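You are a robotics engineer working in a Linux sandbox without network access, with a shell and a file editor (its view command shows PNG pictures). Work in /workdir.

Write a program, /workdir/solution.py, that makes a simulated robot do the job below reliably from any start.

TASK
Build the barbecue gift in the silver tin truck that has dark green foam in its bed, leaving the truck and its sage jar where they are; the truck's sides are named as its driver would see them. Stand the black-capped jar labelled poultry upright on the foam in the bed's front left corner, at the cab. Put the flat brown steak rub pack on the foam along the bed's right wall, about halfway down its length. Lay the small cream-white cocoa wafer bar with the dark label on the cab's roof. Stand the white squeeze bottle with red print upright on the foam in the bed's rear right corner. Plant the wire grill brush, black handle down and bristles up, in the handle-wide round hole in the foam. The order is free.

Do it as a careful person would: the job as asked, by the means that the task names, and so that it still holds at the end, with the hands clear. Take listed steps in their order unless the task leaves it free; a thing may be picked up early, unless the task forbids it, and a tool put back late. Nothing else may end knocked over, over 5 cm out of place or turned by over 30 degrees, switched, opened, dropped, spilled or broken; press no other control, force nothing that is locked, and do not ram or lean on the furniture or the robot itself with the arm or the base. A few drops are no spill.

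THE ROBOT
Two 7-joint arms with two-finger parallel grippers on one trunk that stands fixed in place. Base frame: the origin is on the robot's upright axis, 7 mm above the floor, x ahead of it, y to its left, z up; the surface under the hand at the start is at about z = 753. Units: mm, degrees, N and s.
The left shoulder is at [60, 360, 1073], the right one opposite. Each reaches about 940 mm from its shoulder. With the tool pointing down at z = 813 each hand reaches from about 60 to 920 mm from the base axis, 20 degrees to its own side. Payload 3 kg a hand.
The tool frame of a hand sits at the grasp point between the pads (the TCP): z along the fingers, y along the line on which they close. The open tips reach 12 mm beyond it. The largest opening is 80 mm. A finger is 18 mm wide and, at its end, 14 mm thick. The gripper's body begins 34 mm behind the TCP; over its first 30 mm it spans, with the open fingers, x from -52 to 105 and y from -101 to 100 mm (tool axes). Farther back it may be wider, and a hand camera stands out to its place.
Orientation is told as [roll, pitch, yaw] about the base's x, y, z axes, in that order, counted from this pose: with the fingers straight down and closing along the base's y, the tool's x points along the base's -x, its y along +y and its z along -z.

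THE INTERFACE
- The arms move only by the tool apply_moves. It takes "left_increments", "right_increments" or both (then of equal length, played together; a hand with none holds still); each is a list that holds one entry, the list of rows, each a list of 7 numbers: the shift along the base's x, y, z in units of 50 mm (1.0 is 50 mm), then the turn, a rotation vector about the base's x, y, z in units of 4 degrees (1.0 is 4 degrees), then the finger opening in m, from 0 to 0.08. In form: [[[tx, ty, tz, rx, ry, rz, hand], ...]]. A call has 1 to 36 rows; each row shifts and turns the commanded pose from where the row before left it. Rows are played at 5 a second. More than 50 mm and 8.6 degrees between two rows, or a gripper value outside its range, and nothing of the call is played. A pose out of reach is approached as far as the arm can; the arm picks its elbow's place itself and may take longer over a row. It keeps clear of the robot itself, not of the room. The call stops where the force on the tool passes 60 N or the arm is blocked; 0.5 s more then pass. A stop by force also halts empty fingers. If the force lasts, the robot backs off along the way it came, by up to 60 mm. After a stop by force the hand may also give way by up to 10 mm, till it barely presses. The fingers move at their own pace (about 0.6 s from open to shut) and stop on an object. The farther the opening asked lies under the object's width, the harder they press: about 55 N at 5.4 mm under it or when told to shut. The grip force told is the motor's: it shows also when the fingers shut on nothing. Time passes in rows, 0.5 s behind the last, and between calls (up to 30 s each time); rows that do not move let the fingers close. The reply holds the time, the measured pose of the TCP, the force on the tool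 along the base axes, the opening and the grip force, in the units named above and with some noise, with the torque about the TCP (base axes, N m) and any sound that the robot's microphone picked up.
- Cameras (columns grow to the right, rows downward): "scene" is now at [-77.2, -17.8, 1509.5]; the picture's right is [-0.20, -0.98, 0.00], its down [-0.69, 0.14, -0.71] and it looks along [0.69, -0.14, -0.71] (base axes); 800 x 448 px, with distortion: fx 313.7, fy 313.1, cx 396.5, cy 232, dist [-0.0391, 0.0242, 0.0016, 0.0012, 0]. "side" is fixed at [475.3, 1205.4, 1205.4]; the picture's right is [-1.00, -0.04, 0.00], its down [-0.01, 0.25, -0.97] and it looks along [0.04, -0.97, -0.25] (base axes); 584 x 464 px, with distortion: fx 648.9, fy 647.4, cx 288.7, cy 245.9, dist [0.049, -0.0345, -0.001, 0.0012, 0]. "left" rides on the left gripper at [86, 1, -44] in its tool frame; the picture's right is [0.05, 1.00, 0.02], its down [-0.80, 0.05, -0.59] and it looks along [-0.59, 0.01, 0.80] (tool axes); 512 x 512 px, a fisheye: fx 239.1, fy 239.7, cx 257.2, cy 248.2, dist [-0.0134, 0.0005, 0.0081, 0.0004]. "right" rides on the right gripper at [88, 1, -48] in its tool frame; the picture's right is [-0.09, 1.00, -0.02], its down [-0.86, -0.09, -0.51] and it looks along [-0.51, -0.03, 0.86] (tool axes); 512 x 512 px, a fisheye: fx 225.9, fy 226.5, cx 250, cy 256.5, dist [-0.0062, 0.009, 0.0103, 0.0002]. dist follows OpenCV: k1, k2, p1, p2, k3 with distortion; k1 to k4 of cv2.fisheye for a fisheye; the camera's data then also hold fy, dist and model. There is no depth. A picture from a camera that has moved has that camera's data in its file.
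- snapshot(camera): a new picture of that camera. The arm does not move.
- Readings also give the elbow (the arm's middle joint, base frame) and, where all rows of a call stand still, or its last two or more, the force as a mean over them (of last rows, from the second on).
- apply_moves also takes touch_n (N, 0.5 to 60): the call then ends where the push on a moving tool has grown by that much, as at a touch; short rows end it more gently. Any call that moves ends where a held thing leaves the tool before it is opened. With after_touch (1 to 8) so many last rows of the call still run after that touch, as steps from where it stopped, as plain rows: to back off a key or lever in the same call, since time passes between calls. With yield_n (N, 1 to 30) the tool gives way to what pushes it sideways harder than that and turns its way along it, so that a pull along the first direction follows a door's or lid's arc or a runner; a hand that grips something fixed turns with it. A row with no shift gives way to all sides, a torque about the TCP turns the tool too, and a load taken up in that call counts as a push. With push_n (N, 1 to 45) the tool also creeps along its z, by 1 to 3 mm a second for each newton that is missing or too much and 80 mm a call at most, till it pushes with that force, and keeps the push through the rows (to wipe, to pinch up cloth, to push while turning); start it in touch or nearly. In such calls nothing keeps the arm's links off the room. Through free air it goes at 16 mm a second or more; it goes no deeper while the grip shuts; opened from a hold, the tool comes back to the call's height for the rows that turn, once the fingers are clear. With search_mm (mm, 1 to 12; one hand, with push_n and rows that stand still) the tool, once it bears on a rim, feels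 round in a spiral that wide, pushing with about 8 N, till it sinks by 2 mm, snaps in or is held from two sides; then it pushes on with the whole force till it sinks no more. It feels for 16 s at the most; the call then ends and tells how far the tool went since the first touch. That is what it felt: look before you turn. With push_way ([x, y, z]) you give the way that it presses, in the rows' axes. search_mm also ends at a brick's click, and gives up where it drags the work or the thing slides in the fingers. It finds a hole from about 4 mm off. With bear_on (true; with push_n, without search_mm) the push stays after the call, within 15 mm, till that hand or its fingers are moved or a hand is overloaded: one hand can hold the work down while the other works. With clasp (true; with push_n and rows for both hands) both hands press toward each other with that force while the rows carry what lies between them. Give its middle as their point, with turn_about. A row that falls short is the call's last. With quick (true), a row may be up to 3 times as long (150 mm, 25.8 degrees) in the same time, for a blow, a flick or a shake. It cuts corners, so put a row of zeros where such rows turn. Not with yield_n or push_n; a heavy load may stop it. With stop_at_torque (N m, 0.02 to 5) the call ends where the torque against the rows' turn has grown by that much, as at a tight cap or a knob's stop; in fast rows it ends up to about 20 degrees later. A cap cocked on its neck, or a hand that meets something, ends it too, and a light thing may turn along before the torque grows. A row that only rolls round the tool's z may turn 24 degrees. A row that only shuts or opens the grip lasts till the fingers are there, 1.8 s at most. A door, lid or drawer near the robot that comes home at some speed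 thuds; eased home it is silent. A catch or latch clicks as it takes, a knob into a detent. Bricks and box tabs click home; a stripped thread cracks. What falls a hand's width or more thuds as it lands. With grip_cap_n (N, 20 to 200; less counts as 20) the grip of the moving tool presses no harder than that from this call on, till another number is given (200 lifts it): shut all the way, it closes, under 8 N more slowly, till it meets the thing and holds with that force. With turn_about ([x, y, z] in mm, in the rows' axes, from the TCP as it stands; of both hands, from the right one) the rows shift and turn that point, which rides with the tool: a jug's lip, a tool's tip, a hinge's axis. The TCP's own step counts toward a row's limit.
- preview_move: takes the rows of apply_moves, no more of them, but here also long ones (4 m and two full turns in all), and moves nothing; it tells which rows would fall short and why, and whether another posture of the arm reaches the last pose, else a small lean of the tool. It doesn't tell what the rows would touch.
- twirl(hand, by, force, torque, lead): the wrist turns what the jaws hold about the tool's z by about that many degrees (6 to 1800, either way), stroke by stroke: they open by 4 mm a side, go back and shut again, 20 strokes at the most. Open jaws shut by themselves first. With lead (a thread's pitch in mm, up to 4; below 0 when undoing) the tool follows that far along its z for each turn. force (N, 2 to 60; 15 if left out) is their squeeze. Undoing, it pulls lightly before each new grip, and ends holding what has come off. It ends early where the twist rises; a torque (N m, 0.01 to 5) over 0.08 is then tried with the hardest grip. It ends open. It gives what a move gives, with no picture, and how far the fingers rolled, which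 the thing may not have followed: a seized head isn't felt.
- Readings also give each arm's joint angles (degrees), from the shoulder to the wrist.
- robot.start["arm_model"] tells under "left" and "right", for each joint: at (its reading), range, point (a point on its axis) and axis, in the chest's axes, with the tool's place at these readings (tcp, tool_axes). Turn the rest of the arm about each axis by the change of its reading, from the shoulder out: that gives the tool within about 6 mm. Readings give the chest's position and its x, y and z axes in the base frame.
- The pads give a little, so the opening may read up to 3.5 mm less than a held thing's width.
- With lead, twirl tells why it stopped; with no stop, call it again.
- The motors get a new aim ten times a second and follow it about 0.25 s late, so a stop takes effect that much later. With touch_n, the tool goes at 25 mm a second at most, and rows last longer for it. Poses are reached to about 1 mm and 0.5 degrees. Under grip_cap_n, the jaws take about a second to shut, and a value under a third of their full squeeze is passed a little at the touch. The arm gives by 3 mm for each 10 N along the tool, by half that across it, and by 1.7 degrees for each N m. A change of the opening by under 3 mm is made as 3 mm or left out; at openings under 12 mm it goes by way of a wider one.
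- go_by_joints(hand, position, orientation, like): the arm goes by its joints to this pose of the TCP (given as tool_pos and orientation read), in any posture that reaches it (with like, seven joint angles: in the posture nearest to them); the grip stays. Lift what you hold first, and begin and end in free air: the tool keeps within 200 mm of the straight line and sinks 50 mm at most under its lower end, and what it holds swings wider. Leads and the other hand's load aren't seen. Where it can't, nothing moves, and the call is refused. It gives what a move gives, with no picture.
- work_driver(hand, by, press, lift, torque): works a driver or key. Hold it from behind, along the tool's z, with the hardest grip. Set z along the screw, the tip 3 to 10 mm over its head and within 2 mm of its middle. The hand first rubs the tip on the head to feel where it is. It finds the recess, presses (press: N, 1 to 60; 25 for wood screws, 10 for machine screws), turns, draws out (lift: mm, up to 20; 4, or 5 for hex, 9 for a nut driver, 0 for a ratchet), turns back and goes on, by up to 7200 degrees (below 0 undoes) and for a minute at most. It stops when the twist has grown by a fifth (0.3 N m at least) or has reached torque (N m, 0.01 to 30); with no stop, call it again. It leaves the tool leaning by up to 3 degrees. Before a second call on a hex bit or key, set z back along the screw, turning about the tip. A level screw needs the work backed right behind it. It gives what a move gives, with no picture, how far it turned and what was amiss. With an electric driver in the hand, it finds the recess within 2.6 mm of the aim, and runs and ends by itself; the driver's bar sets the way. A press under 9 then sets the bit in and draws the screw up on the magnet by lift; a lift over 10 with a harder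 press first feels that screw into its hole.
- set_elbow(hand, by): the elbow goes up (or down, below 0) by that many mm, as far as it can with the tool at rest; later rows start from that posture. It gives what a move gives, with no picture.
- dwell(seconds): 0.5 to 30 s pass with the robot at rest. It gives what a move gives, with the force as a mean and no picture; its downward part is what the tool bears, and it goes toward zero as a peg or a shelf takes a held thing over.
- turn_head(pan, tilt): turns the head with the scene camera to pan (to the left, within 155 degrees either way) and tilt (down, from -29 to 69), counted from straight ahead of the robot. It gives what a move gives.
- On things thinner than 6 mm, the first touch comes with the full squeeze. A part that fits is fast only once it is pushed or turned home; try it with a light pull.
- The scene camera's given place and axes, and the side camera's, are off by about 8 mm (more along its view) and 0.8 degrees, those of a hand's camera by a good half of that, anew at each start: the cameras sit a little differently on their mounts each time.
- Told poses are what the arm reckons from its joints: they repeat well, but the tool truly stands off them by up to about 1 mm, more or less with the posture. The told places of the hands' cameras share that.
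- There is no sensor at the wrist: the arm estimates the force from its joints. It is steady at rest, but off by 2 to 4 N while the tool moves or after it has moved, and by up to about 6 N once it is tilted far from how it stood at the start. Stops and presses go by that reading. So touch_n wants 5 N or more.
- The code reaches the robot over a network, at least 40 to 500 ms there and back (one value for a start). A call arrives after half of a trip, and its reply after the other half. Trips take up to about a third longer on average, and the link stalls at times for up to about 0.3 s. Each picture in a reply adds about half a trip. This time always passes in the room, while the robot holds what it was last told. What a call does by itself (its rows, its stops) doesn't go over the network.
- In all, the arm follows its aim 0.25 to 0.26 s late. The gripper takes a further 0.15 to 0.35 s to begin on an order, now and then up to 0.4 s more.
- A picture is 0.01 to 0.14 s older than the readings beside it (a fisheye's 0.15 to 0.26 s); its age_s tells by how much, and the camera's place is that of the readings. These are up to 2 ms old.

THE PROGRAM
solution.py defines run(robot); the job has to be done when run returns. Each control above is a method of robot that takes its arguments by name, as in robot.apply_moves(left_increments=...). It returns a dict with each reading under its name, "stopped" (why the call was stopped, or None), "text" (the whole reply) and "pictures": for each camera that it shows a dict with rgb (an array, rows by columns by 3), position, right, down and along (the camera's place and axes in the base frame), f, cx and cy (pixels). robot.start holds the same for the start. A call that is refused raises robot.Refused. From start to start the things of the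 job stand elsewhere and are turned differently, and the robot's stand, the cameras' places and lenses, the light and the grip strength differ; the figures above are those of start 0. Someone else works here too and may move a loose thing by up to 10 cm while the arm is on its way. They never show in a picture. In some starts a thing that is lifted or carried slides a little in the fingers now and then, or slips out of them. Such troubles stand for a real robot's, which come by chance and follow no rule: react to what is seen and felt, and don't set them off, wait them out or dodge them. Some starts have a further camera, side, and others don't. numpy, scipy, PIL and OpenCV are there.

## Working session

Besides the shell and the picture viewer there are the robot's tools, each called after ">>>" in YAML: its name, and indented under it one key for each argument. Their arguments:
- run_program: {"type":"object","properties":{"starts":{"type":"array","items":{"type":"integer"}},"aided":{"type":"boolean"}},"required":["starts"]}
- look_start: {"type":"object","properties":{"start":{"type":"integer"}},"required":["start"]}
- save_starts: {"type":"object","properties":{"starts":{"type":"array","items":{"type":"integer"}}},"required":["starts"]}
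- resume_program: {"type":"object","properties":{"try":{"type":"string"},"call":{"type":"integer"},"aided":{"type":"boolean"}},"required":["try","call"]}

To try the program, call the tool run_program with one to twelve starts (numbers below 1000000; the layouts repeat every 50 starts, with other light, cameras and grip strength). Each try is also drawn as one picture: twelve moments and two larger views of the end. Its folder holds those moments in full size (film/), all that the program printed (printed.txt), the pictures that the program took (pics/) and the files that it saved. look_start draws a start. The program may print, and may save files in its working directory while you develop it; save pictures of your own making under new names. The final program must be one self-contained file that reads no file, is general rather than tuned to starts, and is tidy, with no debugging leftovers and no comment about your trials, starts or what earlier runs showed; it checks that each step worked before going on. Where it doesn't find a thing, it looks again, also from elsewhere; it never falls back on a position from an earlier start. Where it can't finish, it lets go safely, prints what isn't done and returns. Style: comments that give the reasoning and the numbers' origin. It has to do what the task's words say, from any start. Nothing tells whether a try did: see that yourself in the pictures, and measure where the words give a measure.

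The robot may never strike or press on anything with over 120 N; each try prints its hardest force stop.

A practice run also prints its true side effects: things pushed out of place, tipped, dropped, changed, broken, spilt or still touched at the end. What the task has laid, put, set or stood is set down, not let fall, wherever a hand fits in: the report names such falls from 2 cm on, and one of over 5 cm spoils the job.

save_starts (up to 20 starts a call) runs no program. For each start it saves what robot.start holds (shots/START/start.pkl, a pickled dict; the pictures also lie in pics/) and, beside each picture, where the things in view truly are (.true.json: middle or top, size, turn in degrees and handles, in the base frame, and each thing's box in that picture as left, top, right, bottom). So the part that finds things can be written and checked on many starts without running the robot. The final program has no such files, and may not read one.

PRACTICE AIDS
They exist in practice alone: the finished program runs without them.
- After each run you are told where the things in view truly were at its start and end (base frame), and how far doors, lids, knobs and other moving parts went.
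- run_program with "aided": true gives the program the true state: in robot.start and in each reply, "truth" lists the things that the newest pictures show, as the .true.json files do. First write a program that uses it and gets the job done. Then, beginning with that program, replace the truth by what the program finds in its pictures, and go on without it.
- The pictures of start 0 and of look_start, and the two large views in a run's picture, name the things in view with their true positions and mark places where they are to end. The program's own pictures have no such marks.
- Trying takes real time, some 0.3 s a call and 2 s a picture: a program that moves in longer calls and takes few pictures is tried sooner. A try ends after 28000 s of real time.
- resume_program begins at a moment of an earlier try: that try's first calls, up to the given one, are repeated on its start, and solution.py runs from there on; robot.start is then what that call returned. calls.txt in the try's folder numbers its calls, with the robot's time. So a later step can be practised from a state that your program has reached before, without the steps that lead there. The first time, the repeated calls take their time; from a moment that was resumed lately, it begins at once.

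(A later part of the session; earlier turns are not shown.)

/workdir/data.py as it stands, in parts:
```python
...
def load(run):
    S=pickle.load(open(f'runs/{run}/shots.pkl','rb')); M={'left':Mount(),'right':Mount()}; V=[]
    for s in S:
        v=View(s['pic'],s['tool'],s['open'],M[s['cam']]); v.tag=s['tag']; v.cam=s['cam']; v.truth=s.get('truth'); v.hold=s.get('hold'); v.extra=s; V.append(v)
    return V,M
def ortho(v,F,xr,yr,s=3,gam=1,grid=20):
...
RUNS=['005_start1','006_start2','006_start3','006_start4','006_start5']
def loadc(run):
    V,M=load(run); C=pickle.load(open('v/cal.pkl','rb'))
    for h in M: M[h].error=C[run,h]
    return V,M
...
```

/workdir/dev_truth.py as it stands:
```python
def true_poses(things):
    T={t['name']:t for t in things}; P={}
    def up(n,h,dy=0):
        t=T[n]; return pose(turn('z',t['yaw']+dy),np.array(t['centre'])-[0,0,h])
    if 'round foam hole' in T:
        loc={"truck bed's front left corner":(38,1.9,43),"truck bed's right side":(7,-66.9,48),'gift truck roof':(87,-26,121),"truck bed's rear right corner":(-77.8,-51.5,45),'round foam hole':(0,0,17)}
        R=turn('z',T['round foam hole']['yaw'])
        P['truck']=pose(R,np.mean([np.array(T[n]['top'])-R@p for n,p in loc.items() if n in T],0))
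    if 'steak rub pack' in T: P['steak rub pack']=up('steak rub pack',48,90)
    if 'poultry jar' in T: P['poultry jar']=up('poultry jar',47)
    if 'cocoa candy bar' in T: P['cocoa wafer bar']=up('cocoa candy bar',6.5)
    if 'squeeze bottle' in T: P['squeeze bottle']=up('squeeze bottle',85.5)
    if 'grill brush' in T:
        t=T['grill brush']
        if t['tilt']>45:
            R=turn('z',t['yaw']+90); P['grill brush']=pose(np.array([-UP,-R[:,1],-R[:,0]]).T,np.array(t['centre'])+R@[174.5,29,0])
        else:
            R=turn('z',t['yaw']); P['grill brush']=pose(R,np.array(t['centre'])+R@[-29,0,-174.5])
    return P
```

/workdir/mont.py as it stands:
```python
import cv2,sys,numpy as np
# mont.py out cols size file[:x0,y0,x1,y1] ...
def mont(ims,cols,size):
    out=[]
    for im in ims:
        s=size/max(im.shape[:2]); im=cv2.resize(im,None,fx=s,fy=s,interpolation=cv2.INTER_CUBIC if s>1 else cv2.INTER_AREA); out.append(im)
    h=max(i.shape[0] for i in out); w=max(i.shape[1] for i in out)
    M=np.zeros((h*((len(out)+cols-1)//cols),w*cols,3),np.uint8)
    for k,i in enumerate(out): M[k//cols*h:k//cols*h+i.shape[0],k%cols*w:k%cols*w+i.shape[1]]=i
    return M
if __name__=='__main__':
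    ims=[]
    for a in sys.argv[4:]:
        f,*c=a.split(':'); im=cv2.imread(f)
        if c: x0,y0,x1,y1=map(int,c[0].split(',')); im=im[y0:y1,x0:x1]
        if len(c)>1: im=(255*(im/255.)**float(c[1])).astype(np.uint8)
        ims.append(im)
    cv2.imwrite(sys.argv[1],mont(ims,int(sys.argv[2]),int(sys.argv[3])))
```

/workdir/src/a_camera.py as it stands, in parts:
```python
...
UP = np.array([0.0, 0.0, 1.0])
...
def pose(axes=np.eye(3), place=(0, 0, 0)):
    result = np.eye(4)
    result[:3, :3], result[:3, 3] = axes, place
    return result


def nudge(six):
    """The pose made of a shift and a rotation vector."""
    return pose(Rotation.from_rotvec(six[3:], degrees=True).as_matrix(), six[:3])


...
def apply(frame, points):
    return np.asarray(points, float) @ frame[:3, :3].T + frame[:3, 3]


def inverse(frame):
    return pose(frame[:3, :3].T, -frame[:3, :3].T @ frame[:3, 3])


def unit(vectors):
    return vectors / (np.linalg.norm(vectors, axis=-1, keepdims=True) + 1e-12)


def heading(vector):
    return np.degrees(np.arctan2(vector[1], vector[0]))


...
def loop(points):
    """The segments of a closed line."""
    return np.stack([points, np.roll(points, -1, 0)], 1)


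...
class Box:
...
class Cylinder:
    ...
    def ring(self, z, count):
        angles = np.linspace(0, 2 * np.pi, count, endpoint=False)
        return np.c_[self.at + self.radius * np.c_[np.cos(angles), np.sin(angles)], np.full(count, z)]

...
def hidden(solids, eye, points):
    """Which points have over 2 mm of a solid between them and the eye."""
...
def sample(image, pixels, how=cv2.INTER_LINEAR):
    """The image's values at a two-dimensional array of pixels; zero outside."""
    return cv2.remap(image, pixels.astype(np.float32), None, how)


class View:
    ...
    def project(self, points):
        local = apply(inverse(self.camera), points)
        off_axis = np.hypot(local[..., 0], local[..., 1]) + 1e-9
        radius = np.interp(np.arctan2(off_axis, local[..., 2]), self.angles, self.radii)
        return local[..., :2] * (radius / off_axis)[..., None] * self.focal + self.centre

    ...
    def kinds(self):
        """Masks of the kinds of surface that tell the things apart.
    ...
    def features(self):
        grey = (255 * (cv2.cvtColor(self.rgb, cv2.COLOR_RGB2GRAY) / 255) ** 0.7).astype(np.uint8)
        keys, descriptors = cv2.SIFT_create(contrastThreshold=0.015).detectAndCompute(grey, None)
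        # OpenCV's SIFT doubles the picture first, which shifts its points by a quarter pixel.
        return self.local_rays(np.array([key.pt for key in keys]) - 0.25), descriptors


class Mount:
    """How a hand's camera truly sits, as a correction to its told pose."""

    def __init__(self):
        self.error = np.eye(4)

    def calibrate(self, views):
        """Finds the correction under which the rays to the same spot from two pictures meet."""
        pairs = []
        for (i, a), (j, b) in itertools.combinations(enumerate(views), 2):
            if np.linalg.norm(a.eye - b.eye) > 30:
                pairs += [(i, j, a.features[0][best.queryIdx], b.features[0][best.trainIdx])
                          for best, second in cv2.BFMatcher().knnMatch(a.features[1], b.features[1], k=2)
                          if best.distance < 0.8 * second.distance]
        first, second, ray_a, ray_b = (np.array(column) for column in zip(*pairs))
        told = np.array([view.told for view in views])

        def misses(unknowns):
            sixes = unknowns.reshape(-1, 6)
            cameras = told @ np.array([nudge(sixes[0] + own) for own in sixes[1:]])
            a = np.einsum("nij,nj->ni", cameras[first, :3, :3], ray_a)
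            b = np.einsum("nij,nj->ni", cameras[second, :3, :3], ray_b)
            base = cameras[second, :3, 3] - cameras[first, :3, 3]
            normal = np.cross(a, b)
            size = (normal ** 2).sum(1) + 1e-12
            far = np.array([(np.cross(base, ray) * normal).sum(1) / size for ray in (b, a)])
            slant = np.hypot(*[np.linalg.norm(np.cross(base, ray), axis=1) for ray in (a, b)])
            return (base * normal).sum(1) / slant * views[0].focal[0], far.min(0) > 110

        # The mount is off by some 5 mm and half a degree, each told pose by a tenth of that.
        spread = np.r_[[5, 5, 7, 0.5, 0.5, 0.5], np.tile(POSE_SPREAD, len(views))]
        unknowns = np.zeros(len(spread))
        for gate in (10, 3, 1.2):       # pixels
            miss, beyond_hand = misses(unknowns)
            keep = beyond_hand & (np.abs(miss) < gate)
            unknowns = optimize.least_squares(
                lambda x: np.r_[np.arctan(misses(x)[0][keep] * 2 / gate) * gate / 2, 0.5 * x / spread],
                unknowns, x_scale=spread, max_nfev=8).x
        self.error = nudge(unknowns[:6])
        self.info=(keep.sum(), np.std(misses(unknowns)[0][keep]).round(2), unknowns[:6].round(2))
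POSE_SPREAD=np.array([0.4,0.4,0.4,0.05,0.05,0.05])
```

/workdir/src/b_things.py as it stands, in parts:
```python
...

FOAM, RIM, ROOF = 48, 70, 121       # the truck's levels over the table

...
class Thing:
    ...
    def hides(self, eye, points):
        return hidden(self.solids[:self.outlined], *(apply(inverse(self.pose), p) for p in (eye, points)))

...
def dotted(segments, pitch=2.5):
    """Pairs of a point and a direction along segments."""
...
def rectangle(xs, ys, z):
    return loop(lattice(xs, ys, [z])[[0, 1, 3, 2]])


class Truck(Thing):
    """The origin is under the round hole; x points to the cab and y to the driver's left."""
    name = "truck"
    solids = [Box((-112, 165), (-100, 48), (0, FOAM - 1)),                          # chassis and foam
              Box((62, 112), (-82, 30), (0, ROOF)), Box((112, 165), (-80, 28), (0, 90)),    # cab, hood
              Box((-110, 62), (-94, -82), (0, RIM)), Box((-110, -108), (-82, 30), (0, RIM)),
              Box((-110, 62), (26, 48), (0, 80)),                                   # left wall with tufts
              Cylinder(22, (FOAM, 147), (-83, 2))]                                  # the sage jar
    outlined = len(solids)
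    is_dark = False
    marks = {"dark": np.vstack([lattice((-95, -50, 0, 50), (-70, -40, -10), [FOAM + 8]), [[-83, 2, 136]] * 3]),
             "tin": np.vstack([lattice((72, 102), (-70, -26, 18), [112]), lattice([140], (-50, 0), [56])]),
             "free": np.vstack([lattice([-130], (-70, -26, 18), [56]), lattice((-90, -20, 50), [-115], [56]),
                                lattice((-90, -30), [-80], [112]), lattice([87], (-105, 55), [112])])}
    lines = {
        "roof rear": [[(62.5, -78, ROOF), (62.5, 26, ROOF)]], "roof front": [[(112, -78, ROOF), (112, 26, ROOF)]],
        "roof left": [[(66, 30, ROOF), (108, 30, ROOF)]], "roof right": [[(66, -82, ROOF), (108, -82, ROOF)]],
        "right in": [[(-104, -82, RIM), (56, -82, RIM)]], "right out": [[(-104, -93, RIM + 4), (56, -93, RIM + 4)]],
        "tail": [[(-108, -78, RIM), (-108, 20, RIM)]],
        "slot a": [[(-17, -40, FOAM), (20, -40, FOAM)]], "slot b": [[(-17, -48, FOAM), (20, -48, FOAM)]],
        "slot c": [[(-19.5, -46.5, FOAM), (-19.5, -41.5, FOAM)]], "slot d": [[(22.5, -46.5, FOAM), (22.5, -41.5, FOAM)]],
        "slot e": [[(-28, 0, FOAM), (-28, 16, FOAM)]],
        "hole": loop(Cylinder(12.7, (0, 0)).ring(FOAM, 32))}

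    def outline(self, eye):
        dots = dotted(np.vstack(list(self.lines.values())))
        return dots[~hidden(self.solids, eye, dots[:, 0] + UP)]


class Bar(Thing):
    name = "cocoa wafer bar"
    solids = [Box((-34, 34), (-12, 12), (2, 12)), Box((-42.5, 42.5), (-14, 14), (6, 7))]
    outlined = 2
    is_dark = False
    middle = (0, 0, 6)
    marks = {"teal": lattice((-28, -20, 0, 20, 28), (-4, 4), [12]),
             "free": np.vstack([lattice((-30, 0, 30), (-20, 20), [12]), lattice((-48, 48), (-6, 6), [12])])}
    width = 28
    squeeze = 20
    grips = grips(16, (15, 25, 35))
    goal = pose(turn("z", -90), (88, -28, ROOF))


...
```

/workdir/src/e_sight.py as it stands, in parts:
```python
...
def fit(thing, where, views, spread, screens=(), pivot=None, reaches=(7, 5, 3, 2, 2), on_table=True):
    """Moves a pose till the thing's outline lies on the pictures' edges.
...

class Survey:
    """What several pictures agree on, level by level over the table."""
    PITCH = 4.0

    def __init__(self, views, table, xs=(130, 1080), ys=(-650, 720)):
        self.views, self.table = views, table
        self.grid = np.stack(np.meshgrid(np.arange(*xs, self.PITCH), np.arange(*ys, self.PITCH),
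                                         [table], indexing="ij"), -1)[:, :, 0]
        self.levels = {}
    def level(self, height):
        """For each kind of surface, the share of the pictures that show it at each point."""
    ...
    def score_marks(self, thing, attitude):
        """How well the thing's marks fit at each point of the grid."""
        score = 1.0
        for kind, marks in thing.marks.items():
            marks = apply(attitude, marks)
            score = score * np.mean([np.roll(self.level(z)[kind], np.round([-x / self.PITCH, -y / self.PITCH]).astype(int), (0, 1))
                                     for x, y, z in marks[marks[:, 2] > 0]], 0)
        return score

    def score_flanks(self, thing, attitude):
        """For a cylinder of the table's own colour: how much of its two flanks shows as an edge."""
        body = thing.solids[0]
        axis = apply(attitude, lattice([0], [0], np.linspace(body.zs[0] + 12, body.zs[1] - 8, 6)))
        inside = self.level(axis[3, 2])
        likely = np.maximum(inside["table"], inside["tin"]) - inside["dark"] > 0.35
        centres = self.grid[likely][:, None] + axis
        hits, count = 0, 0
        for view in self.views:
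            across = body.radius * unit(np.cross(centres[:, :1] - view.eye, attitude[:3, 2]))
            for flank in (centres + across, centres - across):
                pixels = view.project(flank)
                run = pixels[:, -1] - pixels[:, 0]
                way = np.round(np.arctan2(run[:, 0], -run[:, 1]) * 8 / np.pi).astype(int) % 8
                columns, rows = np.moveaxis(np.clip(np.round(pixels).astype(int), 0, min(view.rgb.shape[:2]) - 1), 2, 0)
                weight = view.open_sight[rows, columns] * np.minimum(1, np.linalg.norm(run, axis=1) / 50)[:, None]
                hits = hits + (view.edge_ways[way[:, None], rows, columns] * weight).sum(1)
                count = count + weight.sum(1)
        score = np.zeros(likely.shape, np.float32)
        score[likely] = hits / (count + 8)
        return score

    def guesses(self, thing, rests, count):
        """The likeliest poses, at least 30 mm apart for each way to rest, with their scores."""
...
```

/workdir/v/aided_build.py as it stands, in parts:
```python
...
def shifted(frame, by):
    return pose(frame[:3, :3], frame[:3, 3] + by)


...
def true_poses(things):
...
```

```bash
cd /workdir && python3 - <<'EOF'
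import re
s=open('src/a_camera.py').read()
s=s[:s.index('class Mount:')]+'''class Mount:
    """How a hand's camera truly sits, as a correction to its told pose."""
    error = np.eye(4)


def calibrate(views):
    """Finds the mounts' errors: those under which the rays to one spot from two pictures meet."""
    pairs = []
    for (i, a), (j, b) in itertools.combinations(enumerate(views), 2):
        if np.linalg.norm(a.eye - b.eye) > 30:
            pairs += [(i, j, a.features[0][best.queryIdx], b.features[0][best.trainIdx])
                      for best, second in cv2.BFMatcher().knnMatch(a.features[1], b.features[1], k=2)
                      if best.distance < 0.8 * second.distance]
    first, second, ray_a, ray_b = (np.array(column) for column in zip(*pairs))
    told = np.array([view.told for view in views])
    mounts = list(dict.fromkeys(view.mount for view in views))
    owner = [mounts.index(view.mount) for view in views]

    def misses(unknowns):
        sixes = unknowns.reshape(-1, 6)
        cameras = told @ np.array([nudge(six) for six in sixes[owner] + sixes[len(mounts):]])
        a = np.einsum("nij,nj->ni", cameras[first, :3, :3], ray_a)
        b = np.einsum("nij,nj->ni", cameras[second, :3, :3], ray_b)
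        base = cameras[second, :3, 3] - cameras[first, :3, 3]
        normal = np.cross(a, b)
        size = (normal ** 2).sum(1) + 1e-12
        far = np.array([(np.cross(base, ray) * normal).sum(1) / size for ray in (b, a)])
        slant = np.hypot(*[np.linalg.norm(np.cross(base, ray), axis=1) for ray in (a, b)])
        return (base * normal).sum(1) / slant * views[0].focal[0], far.min(0) > 110

    # A mount is off by some 5 mm (more along its view) and half a degree, a told pose by a tenth of that.
    spread = np.r_[np.tile([5, 5, 9, 0.5, 0.5, 0.5], len(mounts)),
                   np.tile([0.4, 0.4, 0.4, 0.05, 0.05, 0.05], len(views))]
    unknowns = np.zeros(len(spread))
    for gate in (12, 4, 2, 1.2):        # pixels
        miss, beyond_hand = misses(unknowns)
        keep = beyond_hand & (np.abs(miss) < gate)
        unknowns = optimize.least_squares(
            lambda x: np.r_[np.arctan(misses(x)[0][keep] * 2 / gate) * gate / 2, 0.5 * x / spread],
            unknowns, x_scale=spread, max_nfev=6).x
    for mount, six in zip(mounts, unknowns.reshape(-1, 6)):
        mount.error = nudge(six)
'''
open('src/a_camera.py','w').write(s)
s=open('src/b_things.py').read()
a=s.index('    lines = {'); b=s.index('class Bar')
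s=s[:a]+'''    lines = np.vstack([
        rectangle((61.3, 112.8), (-82, 30.6), ROOF - 0.6),
        [[(-104, y, z), (56, y, z)] for y, z in ((-82.1, 61.6), (-95.4, RIM))],     # the flared right rim
        [[(40, y, z), (58, y, z)] for y, z in ((29.2, 62.5), (42.7, RIM))],         # the left, clear of tufts
        [[(-108.2, -78, 64), (-108.2, 20, 64)]],                                    # the tailgate
        rectangle((-17.2, 23.1), (-48.1, -40), FOAM), [[(-26.2, 0, FOAM), (-26.2, 16, FOAM)]],  # slots
        loop(Cylinder(12.4, (0, 0)).ring(FOAM - 0.4, 40))])                         # the round hole

    def outline(self, eye):
        dots = dotted(self.lines)
        return dots[~hidden(self.solids, eye, dots[:, 0] + 2 * UP)]


'''+s[b:]
s=s.replace("FOAM, RIM, ROOF = 48, 70, 121","FOAM, RIM, ROOF = 48, 66, 121")
a=s.index('    solids = [Box((-112, 165)'); b=s.index('    outlined = len(solids)')
s=s[:a]+'''    solids = [Box((-112, 172), (-109, 57), (0, FOAM - 1)),                          # fenders and foam
              Box((61, 113), (-82, 30), (0, ROOF)), Box((113, 165), (-80, 28), (0, 85)),    # cab, hood
              Box((-108, 61), (-90, -82), (0, 62)), Box((-108, 61), (-95, -90), (0, RIM)),  # right wall
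              Box((-109, -107), (-82, 30), (0, 64)),                                # tailgate
              Box((-108, 61), (29, 43), (0, 64)), Box((-108, 36), (24, 48), (0, 79)),   # left wall, tufts
              Cylinder(22, (FOAM, 147), (-83, 2))]                                  # the sage jar
'''+s[b:]
open('src/b_things.py','w').write(s)
s=open('src/e_sight.py').read()
a=s.index('        score = 1.0\n'); b=s.index('    def score_flanks')
s=s[:a]+'''        score = 1.0
        for kind, marks in thing.marks.items():
            maps = [np.roll(self.level(z)[kind], (round(-x / self.PITCH), round(-y / self.PITCH)), (0, 1))
                    for x, y, z in apply(attitude, marks) if z > 0]
            # Cubed, since the corner of a larger thing of the same colour has half of its marks free.
            score = score * np.mean(maps, 0) ** (3 if kind == "free" else 1)
        return score

'''+s[b:]
s=s.replace('''class Survey:''','''def likeness(thing, where, views, screens=()):
    """How far the pictures show the thing's colour inside its outline and another just outside."""
    if not thing.marks:
        return 1.0
    kind, marks = next(iter(thing.marks.items()))
    sums = np.zeros((2, 2))
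    for view in views:
        eye = apply(inverse(where), view.eye)
        dots = Thing.outline(thing, eye)
        outside = dots[:, 0] + 5 * unit(np.cross(dots[:, 1], dots[:, 0] - eye))
        for row, points in zip(sums, (apply(where, marks), apply(where, outside))):
            pixels = view.project(points)[None]
            shown = sample(view.open_sight, pixels)[0] / (eye @ eye)        # near pictures count most
            for screen in screens:
                shown *= ~screen.hides(view.eye, points)
            row += (shown * sample(view.kinds[kind], pixels)[0]).sum(), shown.sum()
    inside, outside = sums[:, 0] / (sums[:, 1] + 1e-9)
    return float(inside * (1 - outside) ** 2)


class Survey:''')
open('src/e_sight.py','w').write(s)
EOF
cat > t8.py <<'EOF'
from data import *
C={}
def six(e): return np.r_[e[:3,3],Rotation.from_matrix(e[:3,:3]).as_rotvec(degrees=True)].round(2)
for r in RUNS:
    V,M=load(r); t0=time.time(); calibrate(V[:11])
    for h in M: print(r,h,six(M[h].error),round(time.time()-t0)); C[r,h]=M[h].error
pickle.dump(C,open('v/cal.pkl','wb'))
EOF
python3 t8.py
cat > t7.py <<'EOF'
from data import *
for r in RUNS:
    V,M=loadc(r); t0=time.time(); P=true_poses(V[0].truth); vs=V[:11]
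    sv=Survey(V[:8],760.); print(r)
    for T in (Truck,Bar,Pack,Jar,Bottle,Brush):
        t=T(); o=[]
        for sc,w in sv.guesses(t,t.rests[:1],5 if T is Jar else 3):
            w2,q=fit(t,w,vs,(10,10,10 if T is Truck else 0,0,0,10),reaches=(12,9,7,5,3,2,2) if T is Truck else (7,5,3,2,2))
            d=apply(w2,t.middle)-apply(P[t.name],t.middle)
            o.append('%.2f %.2f %.2f %s'%(sc,q,likeness(t,w2,vs),d.round(1) if np.linalg.norm(d)<20 else w2[:2,3].round()))
            if T is Truck and len(o)==1: z=w2[2,3]; o[0]+=' %.1f'%(heading(w2[:3,0])-heading(P['truck'][:3,0]))
        if T is Truck: sv=Survey(vs,z)
        print('  ',t.name[:7],' | '.join(o),'%.0fs'%(time.time()-t0))
EOF
python3 t7.py
```

```text
005_start1 left [-0.55  3.06 -5.51 -0.25 -0.26  0.05] 5
005_start1 right [ 5.85 -3.    4.12 -0.03 -0.24 -0.1 ] 5
006_start2 left [-2.73 -0.41 -1.51 -0.08  0.13 -0.18] 4
006_start2 right [-1.2  -4.55  8.16 -0.06 -0.34  0.01] 4
006_start3 left [ 0.34  3.98  0.7  -0.54  0.32 -0.46] 4
006_start3 right [ 1.94 -2.95 -6.47  0.31  0.2  -0.06] 4
006_start4 left [  3.93   5.55 -14.85  -0.13  -0.15   0.06] 5
006_start4 right [-1.43 -1.9  -4.42  0.21  0.37 -0.23] 5
006_start5 left [-2.26  2.73 -7.82 -0.46  0.3  -0.11] 4
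006_start5 right [ 2.31  3.54  0.84  0.36 -0.18 -0.25] 4
005_start1
   truck 0.81 0.93 0.43 [-0.2  0.   0.1] -0.1 | 0.68 0.33 0.45 [  2.8 -17.   -8.7] | 0.66 0.41 0.36 [751. -16.] 3s
   cocoa w 0.45 0.71 0.32 [7.5 1.6 0.6] | 0.45 0.55 0.45 [564. 224.] | 0.44 0.34 0.34 [ 473. -500.] 3s
   steak r 0.53 0.16 0.24 [ 985. -226.] | 0.47 0.56 0.54 [0.9 1.8 0.1] | 0.46 0.23 0.18 [ 953. -226.] 4s
   poultry 0.92 0.82 0.82 [0.2 0.4 0.1] | 0.70 0.67 0.54 [ 642. -501.] | 0.70 0.64 0.52 [ 618. -419.] | 0.53 0.28 0.34 [ 335. -314.] | 0.43 0.17 0.30 [709. 574.] 5s
   squeeze 0.53 0.61 1.00 [-0.2  0.2  0.6] | 0.28 0.39 1.00 [181. 577.] | 0.26 0.38 1.00 [1079. -429.] 7s
   grill b 0.61 0.85 0.49 [-1.  -2.6  0.1] | 0.49 0.70 0.37 [541. -80.] | 0.40 0.32 0.22 [ 619. -455.] 7s
006_start2
   truck 0.82 0.94 0.45 [-0.2 -0.3 -0.4] 0.1 | 0.60 0.43 0.53 [765.  51.] | 0.52 0.49 0.36 [750. -11.] 3s
   cocoa w 0.49 0.59 0.60 [ 7.1  1.  -0.9] | 0.44 0.47 0.33 [615. 264.] | 0.36 0.42 0.38 [548.  62.] 3s
   steak r 0.74 0.25 0.18 [239. 463.] | 0.64 0.26 0.16 [211. 472.] | 0.51 0.14 0.29 [274. 453.] 4s
   poultry 0.78 0.68 0.72 [ 1.3  1.3 -0.4] | 0.69 0.70 0.53 [ 674. -456.] | 0.59 0.68 0.52 [ 646. -389.] | 0.42 0.33 0.34 [ 652. -369.] | 0.42 0.17 0.32 [ 259. -123.] 5s
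   squeeze 0.67 0.80 1.00 [ 0.3 -0.8 -0.9] | 0.32 0.27 1.00 [546. -94.] | 0.28 0.57 1.00 [962. 429.] 7s
   grill b 0.64 0.91 0.46 [-0.7 -3.  -0.4] | 0.36 0.75 0.33 [522. -36.] | 0.35 0.33 0.20 [ 853. -124.] 7s
006_start3
   truck 0.80 0.90 0.46 [-0.1 -0.3 -0.6] -0.1 | 0.51 0.29 0.41 [799. 125.] | 0.50 0.43 0.40 [753.  87.] 3s
   cocoa w 0.44 0.57 0.41 [608. 352.] | 0.41 0.58 0.56 [ 1.5  2.3 -1.1] | 0.37 0.39 0.30 [356. 447.] 3s
   steak r 0.60 0.54 0.60 [-1.9  4.  -0.6] | 0.56 0.26 0.18 [220. 476.] | 0.50 0.26 0.17 [239. 591.] 4s
   poultry 0.81 0.65 0.74 [ 0.2 -1.4 -0.6] | 0.65 0.65 0.51 [ 678. -362.] | 0.50 0.35 0.34 [ 390. -119.] | 0.49 0.70 0.52 [ 662. -284.] | 0.46 0.31 0.33 [ 655. -568.] 5s
   squeeze 0.65 0.72 1.00 [-0.5 -0.6 -1.1] | 0.30 0.36 1.00 [544. -87.] | 0.29 0.29 1.00 [ 498. -118.] 7s
   grill b 0.64 0.81 0.54 [ 3.8 -2.1 -0.6] | 0.46 0.74 0.46 [368.  28.] | 0.40 0.28 0.24 [ 654. -229.] 7s
006_start4
   truck 0.85 0.92 0.44 [ 0.  -1.9 -1. ] -0.3 | 0.73 0.92 0.44 [ 0.  -1.9 -1. ] | 0.60 0.52 0.42 [15.7 -8.7 -1.5] 3s
   cocoa w 0.45 0.61 0.45 [10.8 -3.2 -0.5] | 0.44 0.59 0.44 [604. 245.] | 0.37 0.52 0.21 [642. 256.] 3s
   steak r 0.53 0.16 0.23 [1017. -188.] | 0.48 0.70 0.61 [-0.1 -1.  -1. ] | 0.46 0.16 0.19 [ 996. -180.] 4s
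   poultry 0.80 0.65 0.84 [ 0.6 -0.6 -1. ] | 0.60 0.63 0.57 [ 660. -448.] | 0.56 0.66 0.53 [ 660. -377.] | 0.40 0.29 0.32 [ 665. -352.] | 0.40 0.13 0.36 [724. 602.] 5s
   squeeze 0.58 0.66 1.00 [ 0.8  0.3 -0.5] | 0.34 0.30 1.00 [ 463. -190.] | 0.32 0.35 1.00 [ 485. -262.] 7s
   grill b 0.74 0.89 0.55 [ 0.1 -3.3 -0. ] | 0.53 0.75 0.46 [552. -18.] | 0.41 0.74 0.42 [346. -70.] 7s
006_start5
   truck 0.78 0.93 0.50 [-0.3 -0.7 -0.3] 0.4 | 0.65 0.52 0.40 [803.  97.] | 0.56 0.15 0.24 [ 229. -213.] 3s
   cocoa w 0.42 0.47 0.28 [644. 267.] | 0.42 0.80 0.55 [ 0.  -0.1  0.2] | 0.38 0.43 0.33 [837. 299.] 3s
   steak r 0.50 0.22 0.25 [243. 460.] | 0.45 0.19 0.26 [1051. -139.] | 0.43 0.25 0.14 [1056.  320.] 4s
   poultry 0.75 0.63 0.73 [-1.7 -0.7 -0.3] | 0.67 0.62 0.53 [ 708. -412.] | 0.46 0.67 0.49 [ 686. -345.] | 0.45 0.22 0.31 [ 679. -596.] | 0.39 0.12 0.31 [743. 635.] 5s
   squeeze 0.61 0.63 1.00 [-1.1  0.1  0.2] | 0.38 0.31 1.00 [ 563. -180.] | 0.33 0.27 1.00 [ 566. -253.] 7s
   grill b 0.52 0.88 0.50 [-1.9 -3.3  0.7] | 0.43 0.44 0.39 [605. -13.] | 0.34 0.38 0.18 [ 693. -355.] 7s
```

```bash
cd /workdir && cat > t9.py <<'EOF'
from data import *
rows=[];rows2=[]
for r in RUNS:
    V,M=loadc(r); P=true_poses(V[0].truth)
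    v=[v for v in V if v.tag=='pre cocoa wafer bar'][0]
    F=shifted(P['cocoa wafer bar'],11*UP)
    row=[ortho(u,F,(-60,60),(-30,30),4,0.8,10) for u in (v,V[6],V[0])]
    m=v.rgb.copy(); v.kinds; v.rgb=(np.dstack([v.kinds['brown'],v.kinds['teal'],v.kinds['table']])*255).astype(np.uint8)
    row.append(ortho(v,F,(-60,60),(-30,30),4,0.8,0))
    rows.append(np.hstack(row))
cv2.imwrite('v/a.png',np.vstack(rows))
EOF
python3 t9.py
```

```text
Traceback (most recent call last):
  File "/workdir/t9.py", line 5, in <module>
    v=[v for v in V if v.tag=='pre cocoa wafer bar'][0]
      ~~~~~~~~~~~~~~~~~~~~~~~~~~~~~~~~~~~~~~~~~~~~~~^^^
IndexError: list index out of range
```

View /workdir/v/a.png

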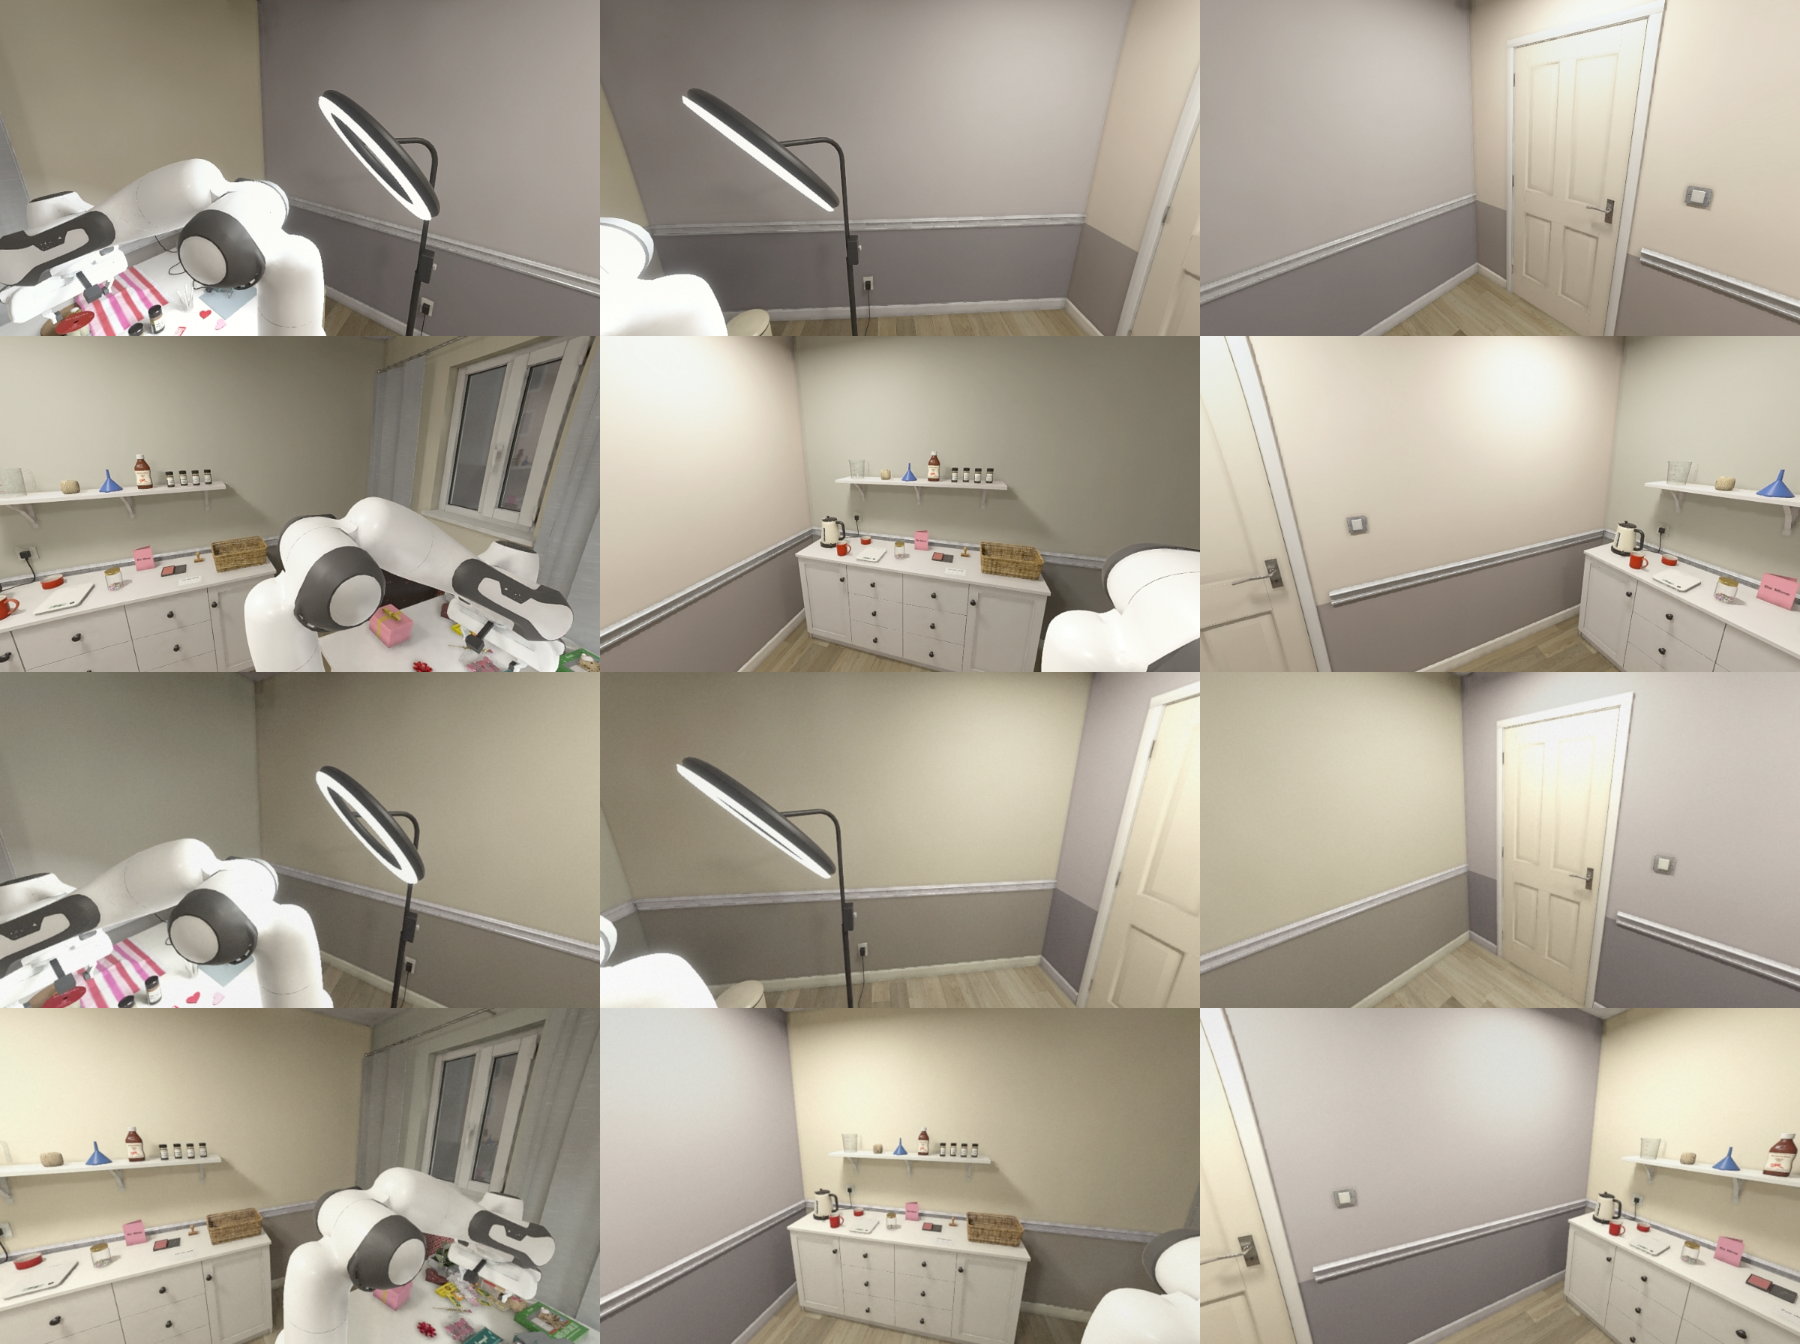

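```bash
cd /workdir && sed -i "s/v=\[v for v in V if v.tag=='pre cocoa wafer bar'\]\[0\]/v=([v for v in V if v.tag=='pre cocoa wafer bar']+[V[7]])[0]/" t9.py && python3 t9.py
```

```text
(no output)
```

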